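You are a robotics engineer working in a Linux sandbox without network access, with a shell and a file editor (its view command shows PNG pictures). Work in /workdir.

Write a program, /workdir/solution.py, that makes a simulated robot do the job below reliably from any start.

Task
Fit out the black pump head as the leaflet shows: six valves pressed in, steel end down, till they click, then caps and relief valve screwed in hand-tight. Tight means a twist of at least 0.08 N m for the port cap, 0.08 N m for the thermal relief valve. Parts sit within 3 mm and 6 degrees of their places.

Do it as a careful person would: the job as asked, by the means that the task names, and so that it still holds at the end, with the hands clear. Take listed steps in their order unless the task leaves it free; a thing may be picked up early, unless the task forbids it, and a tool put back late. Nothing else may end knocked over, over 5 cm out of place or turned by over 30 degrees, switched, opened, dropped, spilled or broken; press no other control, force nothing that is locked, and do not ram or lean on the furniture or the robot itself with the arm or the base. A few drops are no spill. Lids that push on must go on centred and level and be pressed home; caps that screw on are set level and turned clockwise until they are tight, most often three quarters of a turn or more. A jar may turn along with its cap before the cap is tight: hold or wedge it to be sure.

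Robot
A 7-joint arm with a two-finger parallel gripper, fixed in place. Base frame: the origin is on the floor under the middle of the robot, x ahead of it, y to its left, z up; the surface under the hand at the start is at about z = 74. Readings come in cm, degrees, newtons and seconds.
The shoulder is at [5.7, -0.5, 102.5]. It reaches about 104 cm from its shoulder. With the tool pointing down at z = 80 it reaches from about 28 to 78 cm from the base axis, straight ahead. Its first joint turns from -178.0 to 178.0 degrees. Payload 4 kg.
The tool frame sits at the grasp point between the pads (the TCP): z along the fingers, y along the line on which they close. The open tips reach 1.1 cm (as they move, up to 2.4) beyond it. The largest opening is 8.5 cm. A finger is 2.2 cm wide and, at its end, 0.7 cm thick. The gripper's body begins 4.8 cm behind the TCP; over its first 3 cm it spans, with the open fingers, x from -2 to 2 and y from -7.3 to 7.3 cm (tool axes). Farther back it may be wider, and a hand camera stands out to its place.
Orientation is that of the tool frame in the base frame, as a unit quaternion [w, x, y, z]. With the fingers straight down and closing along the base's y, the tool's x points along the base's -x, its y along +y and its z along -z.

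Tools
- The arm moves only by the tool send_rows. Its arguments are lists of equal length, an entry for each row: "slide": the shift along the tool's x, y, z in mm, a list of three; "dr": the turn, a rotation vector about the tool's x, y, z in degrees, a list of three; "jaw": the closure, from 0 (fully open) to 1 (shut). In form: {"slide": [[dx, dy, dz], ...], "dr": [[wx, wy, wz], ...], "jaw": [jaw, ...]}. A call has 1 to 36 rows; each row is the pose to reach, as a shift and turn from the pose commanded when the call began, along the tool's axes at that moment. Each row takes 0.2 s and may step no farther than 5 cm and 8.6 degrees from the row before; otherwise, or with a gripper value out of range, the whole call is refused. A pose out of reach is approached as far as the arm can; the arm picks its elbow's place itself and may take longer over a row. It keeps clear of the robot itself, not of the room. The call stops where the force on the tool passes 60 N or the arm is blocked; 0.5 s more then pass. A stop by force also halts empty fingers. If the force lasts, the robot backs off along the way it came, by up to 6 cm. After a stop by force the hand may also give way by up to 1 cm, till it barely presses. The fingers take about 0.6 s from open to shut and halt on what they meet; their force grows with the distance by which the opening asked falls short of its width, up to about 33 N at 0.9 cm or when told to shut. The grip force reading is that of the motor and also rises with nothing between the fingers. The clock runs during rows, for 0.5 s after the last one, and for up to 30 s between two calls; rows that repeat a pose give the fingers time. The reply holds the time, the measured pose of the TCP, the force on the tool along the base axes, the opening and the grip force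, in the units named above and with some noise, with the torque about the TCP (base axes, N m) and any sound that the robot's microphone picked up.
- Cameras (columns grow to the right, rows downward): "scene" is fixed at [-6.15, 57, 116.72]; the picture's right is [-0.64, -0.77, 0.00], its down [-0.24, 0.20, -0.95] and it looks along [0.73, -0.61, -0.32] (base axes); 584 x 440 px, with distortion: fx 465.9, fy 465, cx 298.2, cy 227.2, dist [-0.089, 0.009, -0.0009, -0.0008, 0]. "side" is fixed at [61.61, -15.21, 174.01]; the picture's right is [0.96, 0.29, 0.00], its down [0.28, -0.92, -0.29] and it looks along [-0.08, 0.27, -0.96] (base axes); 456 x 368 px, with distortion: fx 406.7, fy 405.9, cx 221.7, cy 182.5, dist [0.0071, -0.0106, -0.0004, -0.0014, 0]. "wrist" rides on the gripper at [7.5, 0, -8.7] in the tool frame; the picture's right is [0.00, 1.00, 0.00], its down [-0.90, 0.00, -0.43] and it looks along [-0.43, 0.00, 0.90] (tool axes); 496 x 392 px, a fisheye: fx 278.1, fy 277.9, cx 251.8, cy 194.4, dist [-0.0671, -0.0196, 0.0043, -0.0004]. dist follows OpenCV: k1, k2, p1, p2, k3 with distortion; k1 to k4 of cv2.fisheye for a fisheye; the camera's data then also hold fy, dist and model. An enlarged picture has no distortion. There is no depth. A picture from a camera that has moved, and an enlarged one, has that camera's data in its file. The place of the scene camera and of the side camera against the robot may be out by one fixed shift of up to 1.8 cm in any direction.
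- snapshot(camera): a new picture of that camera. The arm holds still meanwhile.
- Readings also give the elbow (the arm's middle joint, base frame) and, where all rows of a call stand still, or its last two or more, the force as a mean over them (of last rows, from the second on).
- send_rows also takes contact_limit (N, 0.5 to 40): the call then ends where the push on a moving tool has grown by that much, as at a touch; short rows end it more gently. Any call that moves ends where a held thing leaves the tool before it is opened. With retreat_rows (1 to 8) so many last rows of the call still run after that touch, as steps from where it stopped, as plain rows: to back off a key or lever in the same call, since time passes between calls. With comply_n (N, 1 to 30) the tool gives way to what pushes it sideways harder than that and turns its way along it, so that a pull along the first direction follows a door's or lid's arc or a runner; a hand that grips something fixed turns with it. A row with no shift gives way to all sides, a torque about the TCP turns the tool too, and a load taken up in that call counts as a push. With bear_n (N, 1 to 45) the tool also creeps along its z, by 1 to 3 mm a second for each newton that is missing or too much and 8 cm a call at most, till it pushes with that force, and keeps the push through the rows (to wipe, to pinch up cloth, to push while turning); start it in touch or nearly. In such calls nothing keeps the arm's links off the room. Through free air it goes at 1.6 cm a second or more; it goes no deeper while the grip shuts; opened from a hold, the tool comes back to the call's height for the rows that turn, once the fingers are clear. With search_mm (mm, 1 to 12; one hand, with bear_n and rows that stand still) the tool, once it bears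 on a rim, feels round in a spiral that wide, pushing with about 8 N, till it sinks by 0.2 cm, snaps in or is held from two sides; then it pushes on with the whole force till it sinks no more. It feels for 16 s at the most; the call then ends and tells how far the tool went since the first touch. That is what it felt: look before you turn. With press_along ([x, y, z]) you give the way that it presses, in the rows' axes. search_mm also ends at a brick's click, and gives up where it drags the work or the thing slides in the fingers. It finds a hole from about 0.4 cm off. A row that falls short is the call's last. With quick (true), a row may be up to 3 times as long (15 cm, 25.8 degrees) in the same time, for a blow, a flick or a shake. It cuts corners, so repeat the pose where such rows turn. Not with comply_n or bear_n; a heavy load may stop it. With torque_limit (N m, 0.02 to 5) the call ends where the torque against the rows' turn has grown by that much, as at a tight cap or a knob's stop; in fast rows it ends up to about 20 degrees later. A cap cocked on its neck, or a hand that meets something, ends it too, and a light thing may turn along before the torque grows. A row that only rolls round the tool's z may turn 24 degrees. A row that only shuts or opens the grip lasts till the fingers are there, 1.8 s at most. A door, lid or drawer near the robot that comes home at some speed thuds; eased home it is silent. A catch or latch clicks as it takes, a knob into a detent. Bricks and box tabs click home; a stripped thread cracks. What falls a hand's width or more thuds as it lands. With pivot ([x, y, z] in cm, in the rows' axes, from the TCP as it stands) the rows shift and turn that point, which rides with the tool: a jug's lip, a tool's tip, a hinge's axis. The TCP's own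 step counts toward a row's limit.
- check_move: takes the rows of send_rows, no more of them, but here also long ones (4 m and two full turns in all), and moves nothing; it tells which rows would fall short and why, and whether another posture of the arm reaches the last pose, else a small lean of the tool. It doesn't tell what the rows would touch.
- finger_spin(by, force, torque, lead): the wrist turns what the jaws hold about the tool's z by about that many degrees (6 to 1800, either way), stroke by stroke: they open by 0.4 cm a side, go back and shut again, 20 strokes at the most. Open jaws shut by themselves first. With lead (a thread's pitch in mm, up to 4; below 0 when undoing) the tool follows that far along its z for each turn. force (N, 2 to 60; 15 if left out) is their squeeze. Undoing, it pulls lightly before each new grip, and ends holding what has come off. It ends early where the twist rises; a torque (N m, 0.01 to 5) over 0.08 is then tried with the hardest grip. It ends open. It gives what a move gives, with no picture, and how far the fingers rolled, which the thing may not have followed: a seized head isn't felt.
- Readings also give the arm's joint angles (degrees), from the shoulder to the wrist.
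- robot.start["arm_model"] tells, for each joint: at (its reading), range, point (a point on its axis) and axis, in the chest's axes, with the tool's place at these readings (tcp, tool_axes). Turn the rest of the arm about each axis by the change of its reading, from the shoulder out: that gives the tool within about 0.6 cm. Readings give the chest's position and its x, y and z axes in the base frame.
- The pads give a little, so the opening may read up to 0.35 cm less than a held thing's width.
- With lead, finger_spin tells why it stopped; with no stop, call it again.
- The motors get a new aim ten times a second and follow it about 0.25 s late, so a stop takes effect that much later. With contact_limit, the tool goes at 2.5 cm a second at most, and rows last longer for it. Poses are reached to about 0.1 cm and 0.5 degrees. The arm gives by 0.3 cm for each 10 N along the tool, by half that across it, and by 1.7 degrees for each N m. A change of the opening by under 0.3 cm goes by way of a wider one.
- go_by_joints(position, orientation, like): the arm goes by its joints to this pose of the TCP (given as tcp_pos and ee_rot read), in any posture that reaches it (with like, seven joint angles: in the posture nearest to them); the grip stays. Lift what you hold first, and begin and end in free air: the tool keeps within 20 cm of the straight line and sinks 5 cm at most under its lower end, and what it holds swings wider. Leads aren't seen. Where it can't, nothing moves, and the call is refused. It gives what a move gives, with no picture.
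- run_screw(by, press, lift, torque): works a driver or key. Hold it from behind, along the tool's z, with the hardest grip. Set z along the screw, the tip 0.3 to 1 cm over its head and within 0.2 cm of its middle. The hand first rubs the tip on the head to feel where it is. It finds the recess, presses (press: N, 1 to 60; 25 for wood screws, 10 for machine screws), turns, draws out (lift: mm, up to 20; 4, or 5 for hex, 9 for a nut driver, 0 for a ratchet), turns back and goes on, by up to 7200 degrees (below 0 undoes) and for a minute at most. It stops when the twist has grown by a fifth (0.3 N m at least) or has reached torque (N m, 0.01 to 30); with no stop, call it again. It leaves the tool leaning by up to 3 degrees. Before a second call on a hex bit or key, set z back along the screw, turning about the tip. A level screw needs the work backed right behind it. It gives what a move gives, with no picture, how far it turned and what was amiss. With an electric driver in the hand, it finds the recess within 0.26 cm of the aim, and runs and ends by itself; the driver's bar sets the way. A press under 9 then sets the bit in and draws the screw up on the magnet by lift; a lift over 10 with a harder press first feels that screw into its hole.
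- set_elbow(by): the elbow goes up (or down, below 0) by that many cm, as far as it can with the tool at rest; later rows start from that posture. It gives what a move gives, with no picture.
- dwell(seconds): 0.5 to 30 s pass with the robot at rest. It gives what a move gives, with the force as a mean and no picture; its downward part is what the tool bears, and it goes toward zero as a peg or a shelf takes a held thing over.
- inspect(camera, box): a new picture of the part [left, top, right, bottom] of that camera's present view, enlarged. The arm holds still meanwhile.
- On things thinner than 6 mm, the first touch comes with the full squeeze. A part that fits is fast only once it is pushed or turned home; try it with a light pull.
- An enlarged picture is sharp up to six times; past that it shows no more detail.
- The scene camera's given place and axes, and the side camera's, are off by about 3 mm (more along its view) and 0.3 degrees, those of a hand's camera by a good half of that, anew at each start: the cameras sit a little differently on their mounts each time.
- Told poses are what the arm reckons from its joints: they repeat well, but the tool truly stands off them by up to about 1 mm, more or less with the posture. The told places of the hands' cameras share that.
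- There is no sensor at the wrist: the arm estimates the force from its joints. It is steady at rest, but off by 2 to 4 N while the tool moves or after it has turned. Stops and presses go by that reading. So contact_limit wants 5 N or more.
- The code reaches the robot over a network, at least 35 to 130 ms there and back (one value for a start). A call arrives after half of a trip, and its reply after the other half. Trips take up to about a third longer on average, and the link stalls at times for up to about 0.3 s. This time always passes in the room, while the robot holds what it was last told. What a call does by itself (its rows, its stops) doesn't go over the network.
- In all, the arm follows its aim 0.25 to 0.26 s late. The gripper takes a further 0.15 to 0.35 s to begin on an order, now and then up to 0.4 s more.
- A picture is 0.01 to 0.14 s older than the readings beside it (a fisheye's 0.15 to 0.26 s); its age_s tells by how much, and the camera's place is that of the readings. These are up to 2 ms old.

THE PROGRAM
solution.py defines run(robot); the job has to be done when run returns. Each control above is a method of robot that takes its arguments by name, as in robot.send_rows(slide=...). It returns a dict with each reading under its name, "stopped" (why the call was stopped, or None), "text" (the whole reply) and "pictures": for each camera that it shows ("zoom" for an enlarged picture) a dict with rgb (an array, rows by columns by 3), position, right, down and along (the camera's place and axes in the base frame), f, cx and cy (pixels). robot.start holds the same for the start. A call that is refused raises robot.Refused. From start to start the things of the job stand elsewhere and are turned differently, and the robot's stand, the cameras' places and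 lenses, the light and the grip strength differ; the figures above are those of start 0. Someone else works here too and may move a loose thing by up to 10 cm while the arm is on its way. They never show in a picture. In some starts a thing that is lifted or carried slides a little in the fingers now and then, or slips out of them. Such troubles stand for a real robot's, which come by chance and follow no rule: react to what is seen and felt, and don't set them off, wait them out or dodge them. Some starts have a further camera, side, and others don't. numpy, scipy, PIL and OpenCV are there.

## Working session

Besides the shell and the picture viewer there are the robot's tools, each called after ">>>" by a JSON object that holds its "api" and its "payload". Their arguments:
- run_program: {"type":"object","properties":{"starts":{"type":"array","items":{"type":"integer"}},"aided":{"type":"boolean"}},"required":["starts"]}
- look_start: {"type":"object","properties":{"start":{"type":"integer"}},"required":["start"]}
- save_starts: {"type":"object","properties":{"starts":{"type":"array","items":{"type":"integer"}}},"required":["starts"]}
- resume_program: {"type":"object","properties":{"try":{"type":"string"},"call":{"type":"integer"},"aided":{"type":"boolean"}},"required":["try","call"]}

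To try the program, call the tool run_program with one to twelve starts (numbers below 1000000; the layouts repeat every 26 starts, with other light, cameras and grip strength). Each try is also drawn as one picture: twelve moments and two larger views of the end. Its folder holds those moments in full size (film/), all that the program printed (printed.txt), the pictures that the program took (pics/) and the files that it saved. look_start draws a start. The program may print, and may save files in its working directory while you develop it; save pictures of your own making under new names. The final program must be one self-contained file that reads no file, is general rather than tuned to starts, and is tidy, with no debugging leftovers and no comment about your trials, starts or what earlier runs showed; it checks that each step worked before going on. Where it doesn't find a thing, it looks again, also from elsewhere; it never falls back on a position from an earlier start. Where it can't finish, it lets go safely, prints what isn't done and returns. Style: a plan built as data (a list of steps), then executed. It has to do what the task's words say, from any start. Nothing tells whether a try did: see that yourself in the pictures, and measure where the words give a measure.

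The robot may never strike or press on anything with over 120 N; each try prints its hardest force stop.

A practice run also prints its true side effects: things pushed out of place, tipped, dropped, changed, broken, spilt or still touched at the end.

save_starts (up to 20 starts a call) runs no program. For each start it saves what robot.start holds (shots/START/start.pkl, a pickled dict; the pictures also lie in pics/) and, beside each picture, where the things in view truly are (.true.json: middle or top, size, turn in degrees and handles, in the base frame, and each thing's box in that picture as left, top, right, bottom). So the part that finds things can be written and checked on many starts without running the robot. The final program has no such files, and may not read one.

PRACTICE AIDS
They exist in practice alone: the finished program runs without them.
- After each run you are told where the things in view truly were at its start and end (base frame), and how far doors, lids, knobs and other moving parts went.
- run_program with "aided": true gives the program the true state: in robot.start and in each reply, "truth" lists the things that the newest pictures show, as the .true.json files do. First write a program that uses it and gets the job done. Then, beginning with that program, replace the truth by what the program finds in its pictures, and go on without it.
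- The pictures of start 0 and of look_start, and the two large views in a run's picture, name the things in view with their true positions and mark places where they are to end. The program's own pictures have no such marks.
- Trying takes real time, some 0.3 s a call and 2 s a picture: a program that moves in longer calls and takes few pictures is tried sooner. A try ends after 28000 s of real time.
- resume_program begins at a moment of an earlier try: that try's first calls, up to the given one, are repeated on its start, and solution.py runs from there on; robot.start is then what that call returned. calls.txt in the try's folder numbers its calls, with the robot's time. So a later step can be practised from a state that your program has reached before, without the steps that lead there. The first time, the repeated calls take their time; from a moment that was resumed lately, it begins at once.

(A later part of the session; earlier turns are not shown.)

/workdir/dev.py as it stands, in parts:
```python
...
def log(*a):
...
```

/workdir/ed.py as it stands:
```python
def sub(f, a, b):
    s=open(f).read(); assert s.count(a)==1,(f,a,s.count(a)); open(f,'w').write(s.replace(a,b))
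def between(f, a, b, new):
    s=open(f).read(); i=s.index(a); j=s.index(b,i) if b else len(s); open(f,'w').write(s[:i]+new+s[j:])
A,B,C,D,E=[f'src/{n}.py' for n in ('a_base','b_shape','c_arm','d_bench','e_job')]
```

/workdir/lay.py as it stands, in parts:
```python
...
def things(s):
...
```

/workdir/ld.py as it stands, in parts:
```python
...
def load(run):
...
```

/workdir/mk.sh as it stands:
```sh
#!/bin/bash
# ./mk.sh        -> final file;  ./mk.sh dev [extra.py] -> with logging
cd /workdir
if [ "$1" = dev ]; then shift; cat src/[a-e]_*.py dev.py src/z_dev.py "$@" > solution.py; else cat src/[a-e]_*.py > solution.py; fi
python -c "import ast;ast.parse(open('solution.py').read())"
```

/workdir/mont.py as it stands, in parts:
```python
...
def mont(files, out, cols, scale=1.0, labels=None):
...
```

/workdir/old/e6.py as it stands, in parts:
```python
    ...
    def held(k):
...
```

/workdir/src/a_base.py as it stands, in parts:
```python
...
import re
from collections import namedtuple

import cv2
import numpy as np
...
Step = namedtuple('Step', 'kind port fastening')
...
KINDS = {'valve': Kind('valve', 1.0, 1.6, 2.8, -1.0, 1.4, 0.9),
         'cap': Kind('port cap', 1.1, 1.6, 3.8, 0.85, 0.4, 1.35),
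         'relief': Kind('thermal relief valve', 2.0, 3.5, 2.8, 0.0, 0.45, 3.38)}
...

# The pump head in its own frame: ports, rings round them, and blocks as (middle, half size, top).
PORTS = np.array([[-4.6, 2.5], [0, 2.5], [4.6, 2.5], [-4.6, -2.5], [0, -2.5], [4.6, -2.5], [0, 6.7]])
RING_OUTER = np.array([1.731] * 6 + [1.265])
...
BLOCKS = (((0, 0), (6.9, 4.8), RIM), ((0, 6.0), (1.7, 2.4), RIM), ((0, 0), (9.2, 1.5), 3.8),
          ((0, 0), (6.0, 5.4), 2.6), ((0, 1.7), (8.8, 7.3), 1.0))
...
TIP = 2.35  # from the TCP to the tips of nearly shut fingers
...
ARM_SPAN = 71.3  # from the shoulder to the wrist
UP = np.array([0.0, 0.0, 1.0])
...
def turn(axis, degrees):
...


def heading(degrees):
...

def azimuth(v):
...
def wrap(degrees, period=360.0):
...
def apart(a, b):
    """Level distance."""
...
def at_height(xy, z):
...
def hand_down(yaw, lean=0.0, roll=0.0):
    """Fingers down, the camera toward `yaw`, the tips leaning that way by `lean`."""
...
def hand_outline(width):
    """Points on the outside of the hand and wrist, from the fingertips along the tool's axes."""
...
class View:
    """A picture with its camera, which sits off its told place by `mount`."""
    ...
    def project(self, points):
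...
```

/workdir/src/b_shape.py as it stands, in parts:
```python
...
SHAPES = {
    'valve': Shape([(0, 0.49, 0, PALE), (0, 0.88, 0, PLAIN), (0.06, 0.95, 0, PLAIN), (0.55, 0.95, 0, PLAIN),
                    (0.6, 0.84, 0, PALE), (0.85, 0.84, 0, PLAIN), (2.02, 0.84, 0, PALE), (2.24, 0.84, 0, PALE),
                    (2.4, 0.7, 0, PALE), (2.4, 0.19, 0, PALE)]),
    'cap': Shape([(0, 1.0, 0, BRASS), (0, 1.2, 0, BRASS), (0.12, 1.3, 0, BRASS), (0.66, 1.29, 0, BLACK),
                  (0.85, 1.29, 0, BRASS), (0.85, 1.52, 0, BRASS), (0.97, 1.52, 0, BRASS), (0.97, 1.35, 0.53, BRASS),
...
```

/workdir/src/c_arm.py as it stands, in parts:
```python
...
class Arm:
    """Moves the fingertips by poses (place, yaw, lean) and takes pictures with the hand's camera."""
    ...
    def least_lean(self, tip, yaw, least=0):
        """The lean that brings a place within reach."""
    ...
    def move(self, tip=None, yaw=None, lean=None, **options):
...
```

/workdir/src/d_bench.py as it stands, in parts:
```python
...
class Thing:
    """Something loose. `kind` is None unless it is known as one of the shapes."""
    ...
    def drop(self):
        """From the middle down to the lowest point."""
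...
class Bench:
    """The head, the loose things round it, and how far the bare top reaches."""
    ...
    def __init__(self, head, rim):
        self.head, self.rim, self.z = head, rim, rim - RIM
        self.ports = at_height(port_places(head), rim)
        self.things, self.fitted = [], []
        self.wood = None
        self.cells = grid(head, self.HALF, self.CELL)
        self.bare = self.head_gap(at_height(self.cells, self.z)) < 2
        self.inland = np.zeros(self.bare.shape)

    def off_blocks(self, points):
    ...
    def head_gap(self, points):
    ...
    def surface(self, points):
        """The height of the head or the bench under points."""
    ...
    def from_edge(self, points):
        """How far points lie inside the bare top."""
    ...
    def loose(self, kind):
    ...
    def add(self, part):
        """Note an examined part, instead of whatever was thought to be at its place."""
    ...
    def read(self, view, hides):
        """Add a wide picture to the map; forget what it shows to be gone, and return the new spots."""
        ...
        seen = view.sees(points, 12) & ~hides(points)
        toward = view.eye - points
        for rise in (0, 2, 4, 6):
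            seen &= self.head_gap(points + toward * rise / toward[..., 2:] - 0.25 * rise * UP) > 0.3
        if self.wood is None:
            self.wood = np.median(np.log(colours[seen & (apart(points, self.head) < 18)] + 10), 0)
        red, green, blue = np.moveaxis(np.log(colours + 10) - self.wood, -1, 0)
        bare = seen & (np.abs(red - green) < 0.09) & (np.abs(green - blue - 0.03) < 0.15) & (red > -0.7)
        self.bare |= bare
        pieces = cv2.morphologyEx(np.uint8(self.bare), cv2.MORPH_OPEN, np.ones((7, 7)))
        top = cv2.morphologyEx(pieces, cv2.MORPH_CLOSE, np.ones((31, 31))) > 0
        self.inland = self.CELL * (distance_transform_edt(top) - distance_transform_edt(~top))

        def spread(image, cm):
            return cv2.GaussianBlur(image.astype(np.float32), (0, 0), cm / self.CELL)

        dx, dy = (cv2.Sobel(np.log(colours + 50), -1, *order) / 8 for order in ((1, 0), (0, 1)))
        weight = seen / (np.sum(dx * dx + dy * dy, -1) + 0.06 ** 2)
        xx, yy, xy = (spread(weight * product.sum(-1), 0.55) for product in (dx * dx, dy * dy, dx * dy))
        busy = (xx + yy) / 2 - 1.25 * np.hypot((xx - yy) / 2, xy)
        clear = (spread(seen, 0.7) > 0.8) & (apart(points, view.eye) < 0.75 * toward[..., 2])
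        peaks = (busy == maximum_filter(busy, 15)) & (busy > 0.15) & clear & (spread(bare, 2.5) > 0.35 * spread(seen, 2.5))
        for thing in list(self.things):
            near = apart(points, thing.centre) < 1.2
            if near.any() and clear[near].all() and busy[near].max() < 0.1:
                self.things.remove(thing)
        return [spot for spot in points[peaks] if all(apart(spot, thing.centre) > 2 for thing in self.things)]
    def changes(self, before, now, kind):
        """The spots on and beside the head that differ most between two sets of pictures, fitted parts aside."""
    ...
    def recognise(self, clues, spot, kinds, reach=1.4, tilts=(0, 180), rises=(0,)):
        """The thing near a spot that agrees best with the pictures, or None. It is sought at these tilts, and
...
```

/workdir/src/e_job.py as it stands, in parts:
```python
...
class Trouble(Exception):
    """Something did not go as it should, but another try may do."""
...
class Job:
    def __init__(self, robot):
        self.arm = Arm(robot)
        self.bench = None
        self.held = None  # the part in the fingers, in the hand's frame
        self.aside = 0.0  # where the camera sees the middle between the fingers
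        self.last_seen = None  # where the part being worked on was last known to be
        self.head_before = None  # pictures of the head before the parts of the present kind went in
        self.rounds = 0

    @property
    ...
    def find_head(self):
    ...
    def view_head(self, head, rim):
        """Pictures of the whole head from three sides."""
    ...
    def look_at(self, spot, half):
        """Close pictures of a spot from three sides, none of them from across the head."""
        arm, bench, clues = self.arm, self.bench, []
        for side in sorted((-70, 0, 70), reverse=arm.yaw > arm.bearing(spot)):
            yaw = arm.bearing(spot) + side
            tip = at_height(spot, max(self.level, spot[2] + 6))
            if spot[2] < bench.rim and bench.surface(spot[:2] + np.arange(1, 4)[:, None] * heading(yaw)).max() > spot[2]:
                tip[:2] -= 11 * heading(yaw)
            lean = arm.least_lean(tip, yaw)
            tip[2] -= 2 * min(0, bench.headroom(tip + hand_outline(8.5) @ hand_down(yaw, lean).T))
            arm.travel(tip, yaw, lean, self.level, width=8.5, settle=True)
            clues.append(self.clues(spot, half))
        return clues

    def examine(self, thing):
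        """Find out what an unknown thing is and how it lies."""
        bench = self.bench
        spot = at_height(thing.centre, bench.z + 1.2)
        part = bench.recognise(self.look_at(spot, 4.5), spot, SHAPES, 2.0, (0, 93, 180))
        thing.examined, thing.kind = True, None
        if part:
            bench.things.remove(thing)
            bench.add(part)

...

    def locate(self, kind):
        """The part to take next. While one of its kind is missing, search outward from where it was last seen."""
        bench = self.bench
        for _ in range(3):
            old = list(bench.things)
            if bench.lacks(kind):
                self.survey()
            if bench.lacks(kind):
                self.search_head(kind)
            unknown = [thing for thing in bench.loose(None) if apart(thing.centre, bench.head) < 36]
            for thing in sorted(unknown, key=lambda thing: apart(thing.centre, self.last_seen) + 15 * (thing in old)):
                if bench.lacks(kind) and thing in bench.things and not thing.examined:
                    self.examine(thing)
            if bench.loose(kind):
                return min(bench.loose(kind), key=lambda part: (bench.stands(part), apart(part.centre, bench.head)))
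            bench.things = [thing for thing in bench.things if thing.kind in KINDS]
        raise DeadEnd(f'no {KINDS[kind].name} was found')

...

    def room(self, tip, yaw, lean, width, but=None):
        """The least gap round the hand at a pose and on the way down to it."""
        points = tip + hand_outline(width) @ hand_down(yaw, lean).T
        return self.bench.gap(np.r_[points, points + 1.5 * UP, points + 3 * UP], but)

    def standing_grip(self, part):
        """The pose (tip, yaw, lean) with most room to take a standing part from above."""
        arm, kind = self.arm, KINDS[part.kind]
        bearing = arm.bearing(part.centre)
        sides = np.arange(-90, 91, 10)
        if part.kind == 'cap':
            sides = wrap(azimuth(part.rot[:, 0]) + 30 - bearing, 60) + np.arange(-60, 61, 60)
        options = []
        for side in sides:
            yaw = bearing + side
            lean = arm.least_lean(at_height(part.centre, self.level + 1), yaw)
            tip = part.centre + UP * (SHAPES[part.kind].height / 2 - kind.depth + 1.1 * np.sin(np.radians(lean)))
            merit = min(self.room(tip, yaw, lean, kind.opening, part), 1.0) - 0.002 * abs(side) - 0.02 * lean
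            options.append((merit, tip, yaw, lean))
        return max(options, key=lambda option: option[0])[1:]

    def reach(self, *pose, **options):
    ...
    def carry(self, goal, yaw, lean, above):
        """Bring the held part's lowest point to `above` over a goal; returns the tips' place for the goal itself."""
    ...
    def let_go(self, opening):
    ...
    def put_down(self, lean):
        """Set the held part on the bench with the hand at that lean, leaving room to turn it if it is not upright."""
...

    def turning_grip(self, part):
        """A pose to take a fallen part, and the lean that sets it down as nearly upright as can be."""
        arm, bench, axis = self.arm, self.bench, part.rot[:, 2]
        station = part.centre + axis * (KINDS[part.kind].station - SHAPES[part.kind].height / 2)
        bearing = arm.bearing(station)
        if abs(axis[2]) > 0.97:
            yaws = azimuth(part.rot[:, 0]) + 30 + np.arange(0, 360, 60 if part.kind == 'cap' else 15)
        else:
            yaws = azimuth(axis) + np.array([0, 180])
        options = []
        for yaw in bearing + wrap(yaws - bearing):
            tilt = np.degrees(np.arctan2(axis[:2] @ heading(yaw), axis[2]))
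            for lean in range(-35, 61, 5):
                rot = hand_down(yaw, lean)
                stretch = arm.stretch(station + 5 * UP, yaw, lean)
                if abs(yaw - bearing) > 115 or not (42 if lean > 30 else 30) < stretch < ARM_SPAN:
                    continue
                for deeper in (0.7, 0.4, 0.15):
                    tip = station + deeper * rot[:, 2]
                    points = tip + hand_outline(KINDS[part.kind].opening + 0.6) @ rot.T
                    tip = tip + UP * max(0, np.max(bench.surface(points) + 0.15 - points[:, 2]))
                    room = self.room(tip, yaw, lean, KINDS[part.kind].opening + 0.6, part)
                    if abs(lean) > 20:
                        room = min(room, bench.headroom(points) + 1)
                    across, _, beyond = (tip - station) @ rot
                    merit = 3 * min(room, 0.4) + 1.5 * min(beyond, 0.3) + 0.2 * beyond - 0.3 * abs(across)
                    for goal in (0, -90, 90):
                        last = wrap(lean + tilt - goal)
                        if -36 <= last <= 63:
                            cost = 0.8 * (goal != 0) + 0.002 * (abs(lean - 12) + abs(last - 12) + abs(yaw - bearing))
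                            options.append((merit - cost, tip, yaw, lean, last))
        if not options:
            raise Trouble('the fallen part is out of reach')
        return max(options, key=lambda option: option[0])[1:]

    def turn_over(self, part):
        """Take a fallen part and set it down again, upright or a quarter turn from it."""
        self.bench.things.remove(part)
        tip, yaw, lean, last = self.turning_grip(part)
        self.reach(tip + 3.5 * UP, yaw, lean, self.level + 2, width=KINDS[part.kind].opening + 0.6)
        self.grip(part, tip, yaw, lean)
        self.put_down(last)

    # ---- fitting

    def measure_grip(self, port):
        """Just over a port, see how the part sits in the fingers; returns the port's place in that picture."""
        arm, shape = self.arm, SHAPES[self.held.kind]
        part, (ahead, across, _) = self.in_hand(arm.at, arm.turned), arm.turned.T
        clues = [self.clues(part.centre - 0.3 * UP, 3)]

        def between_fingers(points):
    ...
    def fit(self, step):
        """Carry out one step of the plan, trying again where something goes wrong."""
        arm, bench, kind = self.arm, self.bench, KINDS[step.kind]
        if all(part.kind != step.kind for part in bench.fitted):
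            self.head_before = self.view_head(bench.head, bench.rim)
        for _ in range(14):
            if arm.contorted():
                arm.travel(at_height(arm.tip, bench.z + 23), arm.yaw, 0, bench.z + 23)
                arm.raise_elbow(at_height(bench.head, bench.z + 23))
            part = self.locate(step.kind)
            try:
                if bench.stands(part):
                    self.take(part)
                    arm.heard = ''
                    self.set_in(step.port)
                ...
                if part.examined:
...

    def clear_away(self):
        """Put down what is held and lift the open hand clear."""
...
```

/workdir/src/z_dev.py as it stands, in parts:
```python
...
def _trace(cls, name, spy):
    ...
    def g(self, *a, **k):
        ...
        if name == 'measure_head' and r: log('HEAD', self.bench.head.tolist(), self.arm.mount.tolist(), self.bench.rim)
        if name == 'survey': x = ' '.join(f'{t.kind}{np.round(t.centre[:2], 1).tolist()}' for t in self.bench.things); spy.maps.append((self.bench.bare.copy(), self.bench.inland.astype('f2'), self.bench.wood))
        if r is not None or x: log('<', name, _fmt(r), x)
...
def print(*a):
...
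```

View /workdir/v/a.png

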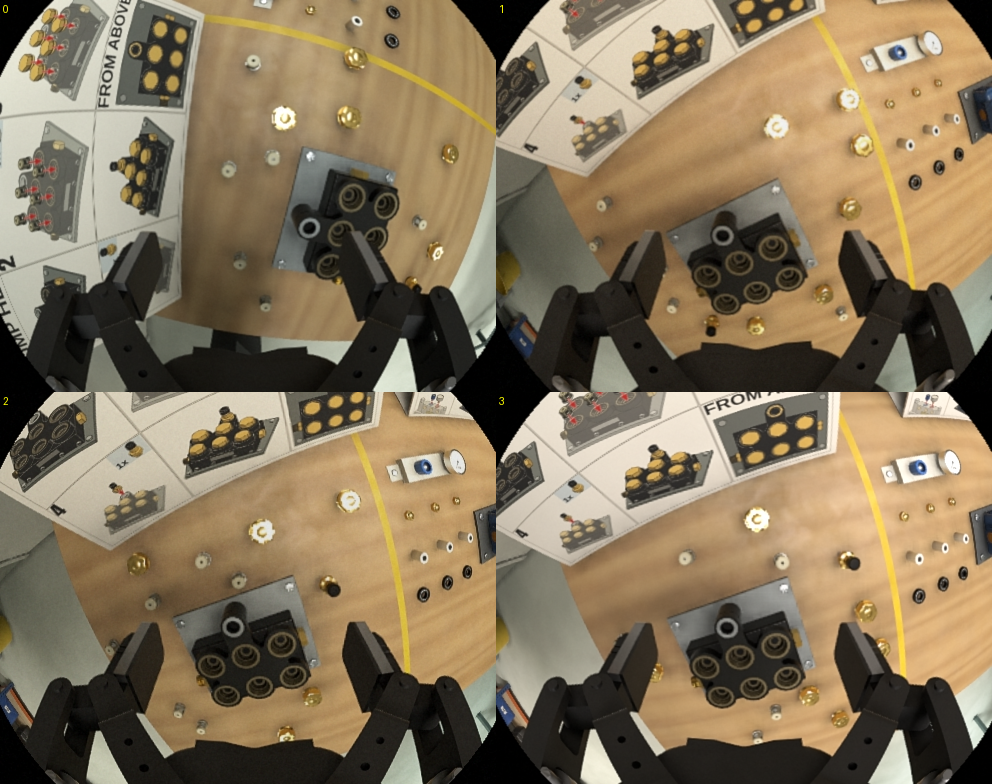

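```bash
cd /workdir && for s in 56 57 53 54; do echo "== $s"; grep -E "^> turn_over|^< turning_grip|^! turn_over|^< recognise <" runs/015_start$s/log.txt | grep -B3 "^! turn_over" | grep -v "slipped\|^--" | cut -c1-170 | awk '!a[substr($0,1,28)]++' | head -12; done; python - <<'E'
exec(open('ld.py').read())
ims=[]
for run in ['015_start56','015_start57']:
    P,h,m,rim,_=load(run); b=Bench(h,rim)
    Q=[p for p in P if p['tag'].endswith('search_head')]
    for p in Q[-3:]:
        v=View(p['pic'],m); im=v.rgb.copy()
        for mid,half,top in BLOCKS:
            c=(np.array(mid)+np.array(half)*[[1,1],[1,-1],[-1,-1],[-1,1]])@turn(UP,h[2])[:2,:2].T+h[:2]
            cv2.polylines(im,[v.project(at_height(c,b.z+top)).astype(np.int32)],True,(0,255,0),1)
        ims.append(cv2.resize(im,(400,400)))
mont(ims,'v/a.png',3)
E
```

```text
== 56
< recognise <valve [65.1, 27.82, 75.76] tilt 95 az -127 x 77> [64.28, 27.18, 75.8] T:check valve [65.1, 27.7, 75.7] tilt 95 yaw 147.0 v0.59/0.59 v0.59/0.59 v0.59/0.59 v0.
> turn_over (<valve [65.1, 27.82, 75.76] tilt 95 az -127 x 77>)
< turning_grip ([65.2, 27.96, 80.85],52.71,55,49.59) 
! turn_over Trouble('the fingers shut on nothing')
< recognise <valve [65.08, 27.83, 75.74] tilt 95 az -128 x 86> [64.28, 27.18, 75.8] T:check valve [65.1, 27.7, 75.7] tilt 95 yaw 147.0 v0.64/0.59 v0.64/0.59 v0.64/0.59 v0
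> turn_over (<valve [65.08, 27.83, 75.74] tilt 95 az -128 x 86>)
< turning_grip ([65.18, 27.97, 80.85],52.40,55,49.78) 
< recognise <valve [65.07, 27.83, 75.76] tilt 95 az -127 x 82> [64.28, 27.18, 75.8] T:check valve [65.1, 27.7, 75.7] tilt 95 yaw 147.0 v0.65/0.59 v0.65/0.59 v0.65/0.59 v0
> turn_over (<valve [65.07, 27.83, 75.76] tilt 95 az -127 x 82>)
< turning_grip ([65.19, 27.98, 80.85],52.08,55,49.65) 
< turning_grip ([65.17, 27.97, 80.85],52.44,55,49.95) 
< recognise <valve [65.06, 27.84, 75.64] tilt 95 az -128 x 78> [64.48, 27.38, 75.8] T:check valve [65.1, 27.7, 75.7] tilt 95 yaw 147.0 v0.63/0.59 v0.63/0.59 v0.63/0.59 v0
== 57
< recognise <valve [67.37, 24.23, 76.09] tilt 0 az 139 x -1> [66.77, 24.54, 75.85] T:check valve [67.3, 24.3, 76.0] tilt 0 yaw -67.0 v0.83/0.78 v0.83/0.78 v0.83/0.78 v0.8
> turn_over (<valve [67.37, 24.23, 76.09] tilt 0 az 139 x -1>)
< turning_grip ([67.37, 24.23, 76.09],14.32,0,-0.03) 
! turn_over Trouble('the fingers met something on the way down')
< recognise <valve [65.56, 27.2, 76.12] tilt 0 az 43 x -83> [65.37, 27.14, 75.85] T:check valve [65.5, 27.3, 76.0] tilt 0 yaw -69.0 v0.74/0.81 v0.73/0.81 v0.73/0.81 v0.46
> turn_over (<valve [65.56, 27.2, 76.12] tilt 0 az 43 x -83>)
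< turning_grip ([66.16, 27.12, 80.36],-8.41,60,60.31) 
< recognise <valve [65.57, 27.2, 76.19] tilt 1 az 18 x -82> [65.17, 27.14, 75.85] T:check valve [65.5, 27.3, 76.0] tilt 0 yaw -69.0 v0.72/0.81 v0.72/0.81 v0.72/0.81 v0.46
> turn_over (<valve [65.57, 27.2, 76.19] tilt 1 az 18 x -82>)
< turning_grip ([66.17, 27.12, 80.36],-7.23,60,60.61) 
< recognise <valve [65.55, 27.21, 76.13] tilt 0 az -67 x -83> [65.17, 27.14, 75.85] T:check valve [65.5, 27.3, 76.0] tilt 0 yaw -69.0 v0.78/0.81 v0.78/0.81 v0.78/0.81 v0.
> turn_over (<valve [65.55, 27.21, 76.13] tilt 0 az -67 x -83>)
== 53
< recognise <valve [65.05, 41.84, 75.26] tilt 0 az 0 x 2> [65.06, 41.87, 75.26] T:check valve [65.1, 41.9, 75.2] tilt 0 yaw 0.0 v0.78/0.71 v0.46/0.62
< recognise <valve [70.09, 48.5, 74.93] tilt 93 az -24 x 88> [69.19, 49.09, 75.26] T:check valve [70.2, 48.5, 74.9] tilt 94 yaw 73.0 v0.55/0.57 v0.55/0.57 v0.55/0.57 v0.3
> turn_over (<valve [70.09, 48.5, 74.93] tilt 93 az -24 x 88>)
! turn_over Trouble('the fallen part is out of reach')
< recognise <valve [70.1, 48.46, 74.8] tilt 94 az -24 x 107> [69.39, 49.09, 75.26] T:check valve [70.2, 48.5, 74.9] tilt 94 yaw 73.0 v0.56/0.58 v0.55/0.57 v0.55/0.57 v0.3
> turn_over (<valve [70.1, 48.46, 74.8] tilt 94 az -24 x 107>)
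< recognise <valve [70.06, 48.48, 74.83] tilt 95 az -24 x 108> [70.79, 47.89, 75.26] T:check valve [70.2, 48.5, 74.9] tilt 94 yaw 73.0 v0.56/0.58 v0.56/0.58 v0.55/0.58 v0
> turn_over (<valve [70.06, 48.48, 74.83] tilt 95 az -24 x 108>)
< turning_grip ([70.95, 48.09, 75.11],-23.54,55,59.76) 
! turn_over Trouble('the fingers met something on the way down')
< recognise <relief [51.9, 16.1, 75.14] tilt 95 az -71 x 115> [52.06, 16.13, 75.26] T:thermal rel [52.0, 16.2, 75.1] tilt 95 yaw 28.0 r0.60/0.86 r0.59/0.85 r0.54/0.86 v0.
> turn_over (<relief [51.9, 16.1, 75.14] tilt 95 az -71 x 115>)
== 54
< recognise <valve [47.37, 42.21, 79.72] tilt 26 az -180 x 145> [47.37, 42.01, 80.61] T:check valve [47.3, 42.4, 79.8] tilt 26 yaw 120.0 v0.72/0.74 v0.71/0.74 v0.71/0.74 
> turn_over (<valve [47.37, 42.21, 79.72] tilt 26 az -180 x 145>)
< turning_grip ([47.19, 42.21, 79.96],0.37,0,-26.40) 
< recognise <cap [24.57, 35.7, 75.27] tilt 90 az 152 x -127> [24.25, 35.2, 75.21] T:port cap [24.5, 35.9, 75.4] tilt 90 yaw -117.0 c0.70/0.95 c0.63/0.93 c0.60/0.94 v0.40/
> turn_over (<cap [24.57, 35.7, 75.27] tilt 90 az 152 x -127>)
< turning_grip ([24.44, 35.77, 74.71],152.30,-30,59.90) 
! turn_over Trouble('the fingers met something on the way down')
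< recognise <cap [24.58, 35.71, 75.28] tilt 90 az 153 x -122> [24.97, 37.01, 75.21] T:port cap [24.5, 35.9, 75.4] tilt 90 yaw -117.0 c0.74/0.95 c0.63/0.92 c0.62/0.94 v0.4
> turn_over (<cap [24.58, 35.71, 75.28] tilt 90 az 153 x -122>)
```

View /workdir/v/a.png

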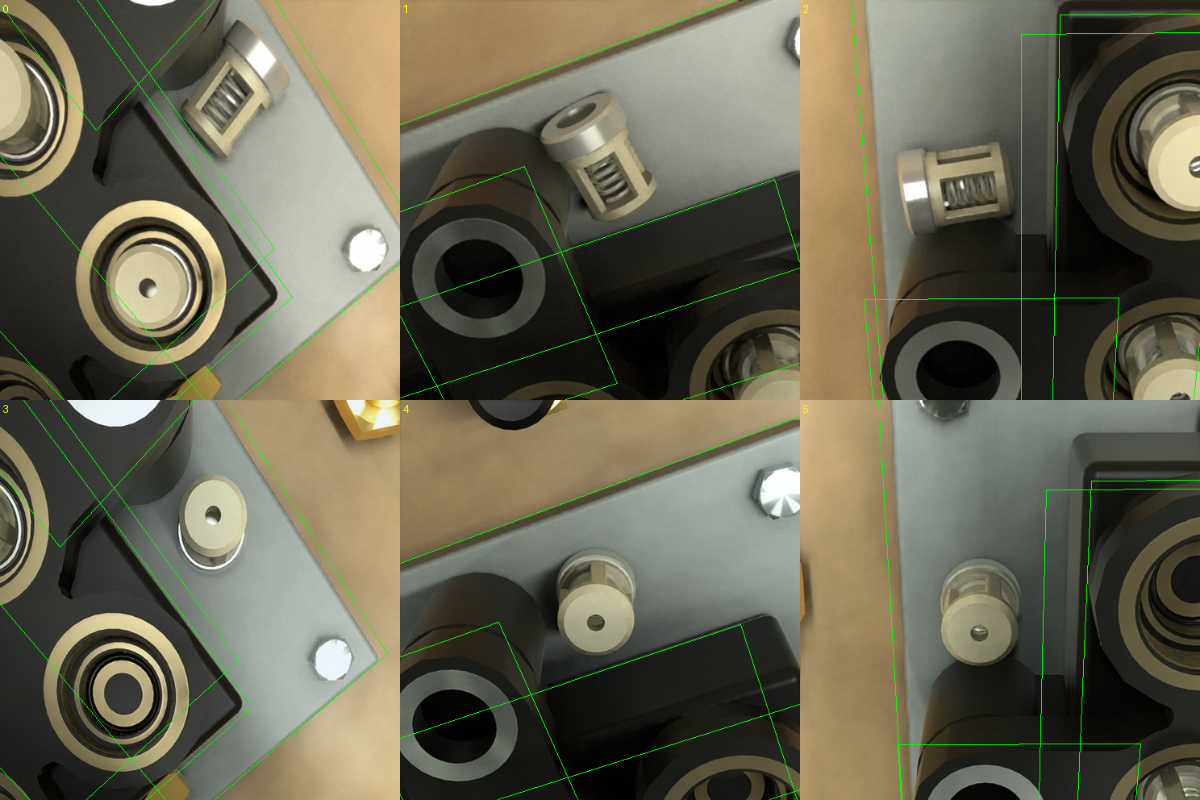

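```bash
cd /workdir && cp -r src old/src_015 && cat > p3.py <<'E'
exec(open('ed.py').read())
# ---- bench map by votes
sub(D,"""        self.bare = self.head_gap(at_height(self.cells, self.z)) < 2
        self.inland = np.zeros(self.bare.shape)
""","""        self.votes = 1.0 * (self.head_gap(at_height(self.cells, self.z)) < 2)  # for bare wood, less those against
        self.inland = np.zeros(self.votes.shape)
""")
sub(D,"""        self.bare |= bare
        pieces = cv2.morphologyEx(np.uint8(self.bare), cv2.MORPH_OPEN, np.ones((7, 7)))
""","""        self.votes += 2 * bare - seen
        pieces = cv2.morphologyEx(np.uint8(self.votes > 0), cv2.MORPH_OPEN, np.ones((7, 7)))
""")
sub('src/z_dev.py',"self.bench.bare.copy()","self.bench.votes > 0")
E
python p3.py; cat > t25.py <<'E'
exec(open('ld.py').read())
D=pickle.load(open('surveys.pkl','rb'))
class R: start=pickle.load(open('shots/13/start.pkl','rb'))
ims=[]
for run,d in D.items():
    b=Bench(d['h'],d['rim']); arm=Arm(R); o=[]
    L=d['leaf']; c=np.array(L['centre']); u=heading(L['yaw']); n=heading(L['yaw']+90); n=n*np.sign(n@(d['h'][:2]-c[:2]))
    foot=at_height(c[:2]+n*L['size'][1]/2+np.linspace(-19,19,20)[:,None]*u,0)
    foot=foot[np.abs(foot[:,:2]-d['h'][:2]).max(1)<38]
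    for i,p in enumerate(d['S']):
        arm.turned=Rotation.from_quat(np.roll(p['rot'],-1)).as_matrix(); arm.at=p['tcp']+TIP*arm.turned[:,2]
        arm.eye_in_hand=(np.array(p['pic']['position'])-arm.at)@arm.turned
        b.read(View(p['pic'],d['m']),arm.hides)
        if i%6==5: e=b.from_edge(foot); o+=['%.1f..%.1f'%(e.min(),e.max())]
        if i==5: im=np.dstack([(b.votes>0)*120+(b.inland>0)*100]*3).astype(np.uint8)
    for f in foot: cv2.circle(im,tuple(int(v) for v in (f[:2]-b.cells[0,0])/b.CELL),2,(255,0,0),-1)
    ims.append(cv2.resize(im[::-1],(200,200),interpolation=cv2.INTER_AREA)); print(run[4:],*o,end=' | ')
mont(ims,'v/a.png',6)
E
python t25.py
```

```text
start39 -0.7..-0.3 | start40 -0.7..0.1 -0.5..0.1 | start41 -0.6..-0.2 -0.6..-0.2 | start42 -1.0..-0.2 | start43 -0.5..0.2 -0.2..0.4 | start44 -1.2..-0.3 -1.1..-0.3 | start45 -1.1..-0.2 -0.8..-0.2 | start46 -0.6..0.1 | start47 -0.2..0.2 | start48 -0.6..-0.2 -0.4..-0.2 | start49 -0.4..0.4 | start50 -0.6..0.2 -0.8..0.2 | start52 -1.1..0.3 | start55 -0.5..0.3 | start60 -0.3..0.3 | start61 -0.5..-0.1 | start62 -0.6..0.3 | start63 -0.7..0.2 | start53 -0.8..-0.3 -0.8..-0.3 | start54 -1.1..0.8 -0.9..0.8 | start56 -0.5..-0.2 -0.4..0.0 | start57 -1.5..-0.3 -1.3..-0.3 | start58 -0.6..0.2 -0.4..-0.2 | start59 -0.8..-0.2 -0.6..-0.1 | 
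```

View /workdir/v/a.png

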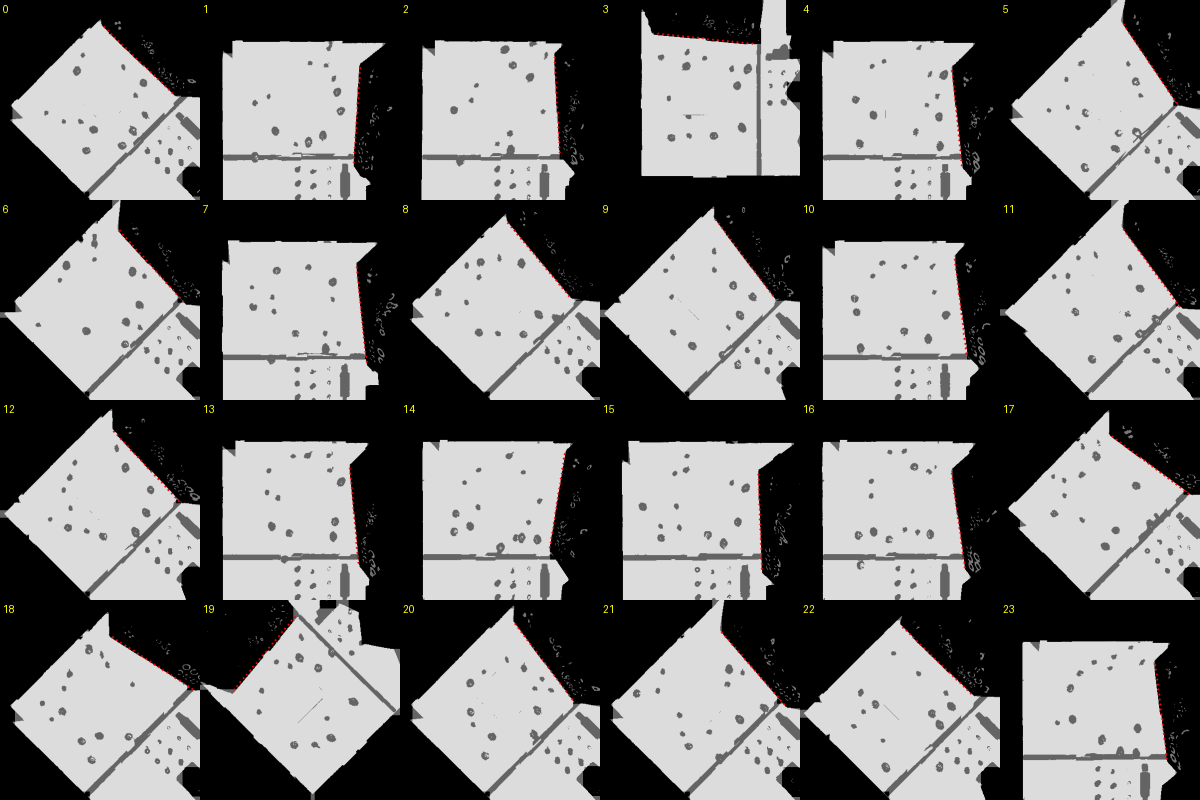

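```bash
cd /workdir && cat > p4.py <<'E'
exec(open('ed.py').read())
sub(E,"        self.head_before = None  # pictures of the head before the parts of the present kind went in\n","        self.head_before = {}  # for each kind, pictures of the head before its parts went in\n")
sub(E,"""        if all(part.kind != step.kind for part in bench.fitted):
            self.head_before = self.view_head(bench.head, bench.rim)
""","""        if step.kind not in self.head_before:
            self.head_before[step.kind] = self.view_head(bench.head, bench.rim)
""")
sub(E,"        self.rounds = 0\n","        self.missed = False  # whether the last grip on a fallen part failed\n        self.rounds = 0\n")
sub(E,"""            tip[2] -= 2 * min(0, bench.headroom(tip + hand_outline(8.5) @ hand_down(yaw, lean).T))
""","""            tip[2] += max(0, 2 - bench.headroom(tip + hand_outline(8.5) @ hand_down(yaw, lean).T)) / 0.6
""")
between(E,"    def examine(","    def locate(",'''    def identify(self, spot, kinds):
        """Look closely at a spot; the thing there, or None. On the head or against it, it may lie in any way."""
        bench = self.bench
        spot = at_height(spot, bench.surface(spot) + 1)
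        clues = self.look_at(spot, 4.5)
        if bench.head_gap(spot) > 3:
            return bench.recognise(clues, spot, SHAPES, 2.0, (0, 93, 180))
        return bench.recognise(clues, spot, kinds, 2.0, range(0, 181, 15), np.arange(-1.6, 1.5, 0.1))

    def examine(self, thing):
        """Find out what a thing is and how it lies."""
        part = self.identify(thing.centre, [thing.kind] if thing.kind else KINDS)
        thing.examined, thing.kind = True, None
        if part or self.bench.head_gap(thing.centre) < 3:
            self.bench.things.remove(thing)
        if part:
            self.bench.add(part)

    def search_head(self, kind):
        """Look for a part that has fallen on the head or against it."""
        bench = self.bench
        for spot in bench.changes(self.head_before[kind], self.view_head(bench.head, bench.rim), kind):
            part = self.identify(spot, [kind])
            if part and part.kind == kind:
                return bench.add(part)

''')
between(E,"    def room(","    def standing_grip(",'''    def room(self, tip, yaw, lean, width, but=None):
        """The least gap round the hand at a pose and on the way down to it, and its headroom there."""
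        points = tip + hand_outline(width) @ hand_down(yaw, lean).T
        return self.bench.gap(np.r_[points, points + 1.5 * UP, points + 3 * UP], but), self.bench.headroom(points)

''')
sub(E,"""            merit = min(self.room(tip, yaw, lean, kind.opening, part), 1.0) - 0.002 * abs(side) - 0.02 * lean
""","""            gap, headroom = self.room(tip, yaw, lean, kind.opening, part)
            merit = min(gap, 1.0) + 0.3 * min(headroom, 1.5) - 0.002 * abs(side) - 0.02 * lean
""")
between(E,"    def turning_grip(","    # ---- fitting",'''    def turning_grip(self, part):
        """A pose to take a fallen part and the lean that sets it down as nearly upright as can be, or None."""
        arm, bench, axis = self.arm, self.bench, part.rot[:, 2]
        half, width = SHAPES[part.kind].height / 2, KINDS[part.kind].opening + 0.4
        station = part.centre + axis * (KINDS[part.kind].station - half)
        core = part.centre + np.linspace(0.45 - half, half - 0.45, 9)[:, None] * axis
        bearing = arm.bearing(station)
        if abs(axis[2]) > 0.97:
            yaws = azimuth(part.rot[:, 0]) + 30 + np.arange(0, 360, 60 if part.kind == 'cap' else 15)
        else:
            yaws = azimuth(axis) + np.array([0, 180])
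        options = []
        for yaw, lean, deeper in product(bearing + wrap(yaws - bearing), range(-35, 61, 5), (0.7, 0.4, 0.15)):
            rot, stretch = hand_down(yaw, lean), arm.stretch(station + 5 * UP, yaw, lean)
            if abs(yaw - bearing) > 115 or not (42 if lean > 30 else 30) < stretch < ARM_SPAN:
                continue
            tip = station + deeper * rot[:, 2]
            points = tip + hand_outline(width) @ rot.T
            tip = tip + UP * max(0, np.max(bench.surface(points) + 0.15 - points[:, 2]))
            gap, headroom = self.room(tip, yaw, lean, width, part)
            across, _, beyond = ((tip - core) @ rot).T
            if gap < 0 or headroom < -0.5 or not np.any((np.abs(across) < 0.9) & (beyond > 0.05)):
                continue
            across, _, beyond = (tip - station) @ rot
            merit = 3 * min(gap, 0.4) + min(headroom, 1) + 1.5 * min(beyond, 0.3) + 0.2 * beyond - 0.3 * abs(across)
            tilt = np.degrees(np.arctan2(axis[:2] @ heading(yaw), axis[2]))
            for goal in (0, -90, 90):
                last = wrap(lean + tilt - goal)
                if -36 <= last <= 63:
                    cost = 0.8 * (goal != 0) + 0.002 * (abs(lean - 12) + abs(last - 12) + abs(yaw - bearing))
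                    options.append((merit - cost, tip, yaw, lean, last))
        return max(options, key=lambda option: option[0])[1:] if options else None

    def turn_over(self, part):
        """Take a fallen part and set it down again, upright or a quarter turn from it; failing that, shift it."""
        bench = self.bench
        bench.things.remove(part)
        grip = self.turning_grip(part)
        sunk = part.centre[2] - part.drop() < bench.surface(part.centre) - 0.5
        if sunk and grip is None:
            raise Trouble('the fallen part cannot be reached')
        if not sunk and (grip is None or self.missed):
            self.missed = False
            return self.drag(part)
        tip, yaw, lean, last = grip
        self.missed = True
        self.reach(tip + 3.5 * UP, yaw, lean, self.level + 2, width=KINDS[part.kind].opening + 0.4, settle=True)
        self.grip(part, tip, yaw, lean)
        self.missed = False
        self.put_down(last)

    def drag(self, part):
        """Rest shut fingertips on a part that cannot be gripped where it lies, and draw it toward the open."""
        arm, bench = self.arm, self.bench
        top = part.centre + UP * (SHAPES[part.kind].rims @ part.rot[2]).max()
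        options = []
        for way in at_height(heading(np.arange(0, 360, 15)), 0):
            path = part.centre + np.arange(1, 5)[:, None] * way
            merit = (2 * min(bench.gap(path), SHAPES[part.kind].radius) + 0.3 * min(bench.gap(path[-1:]), 5)
                     + 0.2 * min(bench.from_edge(path)[-1], 10) - 0.1 * max(apart(path[-1], arm.shoulder), 65))
            for yaw in arm.bearing(top) + np.arange(-90, 91, 15):
                lean = arm.least_lean(top + 5 * UP, yaw)
                gap, headroom = np.min([self.room(top + far * way, yaw, lean, 0) for far in (0.4, 2, 4)], 0)
                options.append((merit + 3 * min(gap, 0.4) + min(headroom, 1) - 0.02 * lean
                                + 0.2 * abs(heading(yaw) @ way[:2]), way, yaw, lean))
        way, yaw, lean = max(options, key=lambda option: option[0])[1:]
        self.reach(top + 0.4 * way + UP, yaw, lean, self.level + 2, width=0, settle=True)
        arm.move(arm.tip - 1.6 * UP, contact_limit=5, step=0.2)
        arm.move(arm.tip + DRAG * way - 0.1 * UP, step=0.3)
        arm.move(arm.tip + 3 * UP, step=1)
        self.last_seen = part.centre + 0.7 * DRAG * way
        bench.things.append(Thing(self.last_seen, part.rot, part.kind))

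''')
sub(A,"from collections import namedtuple\n","from collections import namedtuple\nfrom itertools import product\n")
sub(A,"\n# The pump head in its own frame","DRAG = 2.6  # a rolling part stays under the fingertips for so long a pull\n\n# The pump head in its own frame")
sub(D,"""        dx, dy = (cv2""","""        dx, dy = (cv2""")
s=open(D).read().replace("weight * product.sum(-1), 0.55) for product in","weight * term.sum(-1), 0.55) for term in"); open(D,'w').write(s)
sub('src/z_dev.py',"'room', ","'room', 'identify', ")
E
python p4.py; cat > corner.py <<'E'


# ================================================================ practice only: drop parts into awkward places
class _Dropped(Exception): pass
def _run(robot):
    job = Job(robot); job.find_head(); arm, bench = job.arm, job.bench
    rng = np.random.default_rng(int(abs(bench.head[0]) * 1e4)); state = {}
    def set_in(port):
        if state['last']:
            job.put_down(0); raise _Dropped
        while True:
            xy = rng.uniform([-10, -7], [10, 10.5]); goal = at_height(bench.head[:2] + turn(UP, bench.head[2])[:2, :2] @ xy, bench.z + 3.9)
            if SHAPES[job.held.kind].radius + 0.05 < bench.head_gap(goal) < 2.2: break
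        job.carry(at_height(goal, bench.rim), arm.bearing(goal), 0, 0.1)
        log('DROP', job.held.kind, np.round(xy, 1), np.round(goal, 1))
        job.let_go(arm.width + 1); raise _Dropped
    job.set_in = set_in
    for kind, count in (('valve', 5), ('cap', 3), ('relief', 2)):
        for i in range(count + 1):
            state['last'] = i == count
            try: job.fit(Step(kind, 6 if kind == 'relief' else 0, 'press'))
            except _Dropped:
                if i: log('RECOVERED', kind, i)
                if not state['last']: job.last_seen = arm.at
                job.clear_away()
            except DeadEnd as e:
                print('FAILED', kind, i, e); job.clear_away()
                bench.fitted += bench.loose(kind)[:0]; break
E
cat > t26.py <<'E'
exec(open('ld.py').read())
class R: start=pickle.load(open('shots/13/start.pkl','rb'))
class FakeArm(Arm):
    def follow(s,path,**k): print('  move',np.round(path[-1],1),k); s.tip=np.array(path[-1][:3]); s.at=s.tip; s.yaw,s.lean=path[-1][3:]; return True
for run,kind,c,t,az in [('015_start56','valve',[65.1,27.82,75.76],95,-127),('015_start57','valve',[65.56,27.2,76.12],0,0),('015_start57','valve',[67.37,24.23,76.09],0,0),('015_start53','valve',[70.09,48.5,74.93],93,-24),('015_start54','valve',[47.37,42.21,79.72],26,180),('015_start54','cap',[24.57,35.7,75.27],90,152),('014_start52','cap',[58.57,17.18,81.57],144,20),('014_start52','relief',[65.34,32.97,75.05],95,-83)]:
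    P,h,m,rim,_=load(run); mp=pickle.load(open(f'runs/{run}/maps.pkl','rb'))[0]
    j=Job(R); j.arm=FakeArm(R); b=j.bench=Bench(h,rim); b.inland=mp[1].astype(float)
    p=Thing(np.array(c),turn(UP,az)@turn([0,1,0],t),kind); t0=time.time()
    g=j.turning_grip(p); print(run,kind,c,g and [np.round(x,1) for x in g],round(time.time()-t0,1))
    if g is None: j.drag(p); print(round(time.time()-t0,1))
E
python t26.py; ./mk.sh dev corner.py
```

```text
015_start56 valve [65.1, 27.82, 75.76] None 0.1
  move [ 65.4  27.5  77.8 -49.8   0. ] {'width': 0, 'settle': True}
  move [ 65.4  27.5  76.2 -49.8   0. ] {'contact_limit': 5, 'step': 0.2}
  move [ 67.2  25.7  76.1 -49.8   0. ] {'step': 0.3}
  move [ 67.2  25.7  79.1 -49.8   0. ] {'step': 1}
0.8
015_start57 valve [65.56, 27.2, 76.12] None 1.0
  move [ 65.8  26.9  78.3 -50.4   0. ] {'width': 0, 'settle': True}
  move [ 65.8  26.9  76.7 -50.4   0. ] {'contact_limit': 5, 'step': 0.2}
  move [ 67.7  25.1  76.6 -50.4   0. ] {'step': 0.3}
  move [ 67.7  25.1  79.6 -50.4   0. ] {'step': 1}
1.7
015_start57 valve [67.37, 24.23, 76.09] [array([67.4, 24.2, 76.1]), np.float64(15.0), np.int64(0), np.float64(0.0)] 1.0
015_start53 valve [70.09, 48.5, 74.93] None 0.0
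  move [69.8 48.2 76.9 52.1 18. ] {'width': 0, 'settle': True}
  move [69.8 48.2 75.3 52.1 18. ] {'contact_limit': 5, 'step': 0.2}
  move [68.  46.4 75.2 52.1 18. ] {'step': 0.3}
  move [68.  46.4 78.2 52.1 18. ] {'step': 1}
0.8
015_start54 valve [47.37, 42.21, 79.72] [array([47.2, 42.2, 80. ]), np.float64(0.0), np.int64(0), np.float64(-26.0)] 0.1
015_start54 cap [24.57, 35.7, 75.27] [array([24.4, 35.8, 74.7]), np.float64(152.0), np.int64(-30), np.float64(60.0)] 0.2
014_start52 cap [58.57, 17.18, 81.57] [array([58.8, 17.3, 80.5]), np.float64(20.0), np.int64(0), np.float64(54.0)] 0.1
014_start52 relief [65.34, 32.97, 75.05] [array([65.5, 31.7, 74.3]), np.float64(97.0), np.int64(5), np.float64(0.0)] 0.1
```

```bash
cd /workdir && ls && wc -l src/*.py && cat mk.sh && cat corner.py
```

```text
L.py
arm.py
base.py
blk.py
corner.py
dev.py
drop.py
ed.py
heads.pkl
lay.py
ld.py
mk.sh
mont.py
old
p1.py
p2.py
p3.py
p4.py
pics
plan.py
rep.py
runs
shape.py
shots
solution.py
src
start0
surveys.pkl
t10.py
t11.py
t12.py
t13.py
t14.py
t15.py
t16.py
t17.py
t18.py
t19.py
t20.py
t21.py
t22.py
t23.py
t24.py
t25.py
t26.py
t8.py
t9.py
v
  224 src/a_base.py
  174 src/b_shape.py
  139 src/c_arm.py
  149 src/d_bench.py
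  475 src/e_job.py
   56 src/z_dev.py
 1217 total
#!/bin/bash
# ./mk.sh        -> final file;  ./mk.sh dev [extra.py] -> with logging
cd /workdir
if [ "$1" = dev ]; then shift; cat src/[a-e]_*.py dev.py src/z_dev.py "$@" > solution.py; else cat src/[a-e]_*.py > solution.py; fi
python -c "import ast;ast.parse(open('solution.py').read())"


# ================================================================ practice only: drop parts into awkward places
class _Dropped(Exception): pass
def _run(robot):
    job = Job(robot); job.find_head(); arm, bench = job.arm, job.bench
    rng = np.random.default_rng(int(abs(bench.head[0]) * 1e4)); state = {}
    def set_in(port):
        if state['last']:
            job.put_down(0); raise _Dropped
        while True:
            xy = rng.uniform([-10, -7], [10, 10.5]); goal = at_height(bench.head[:2] + turn(UP, bench.head[2])[:2, :2] @ xy, bench.z + 3.9)
            if SHAPES[job.held.kind].radius + 0.05 < bench.head_gap(goal) < 2.2: break
        job.carry(at_height(goal, bench.rim), arm.bearing(goal), 0, 0.1)
        log('DROP', job.held.kind, np.round(xy, 1), np.round(goal, 1))
        job.let_go(arm.width + 1); raise _Dropped
    job.set_in = set_in
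    for kind, count in (('valve', 5), ('cap', 3), ('relief', 2)):
        for i in range(count + 1):
            state['last'] = i == count
            try: job.fit(Step(kind, 6 if kind == 'relief' else 0, 'press'))
            except _Dropped:
                if i: log('RECOVERED', kind, i)
                if not state['last']: job.last_seen = arm.at
                job.clear_away()
            except DeadEnd as e:
                print('FAILED', kind, i, e); job.clear_away()
                bench.fitted += bench.loose(kind)[:0]; break
```

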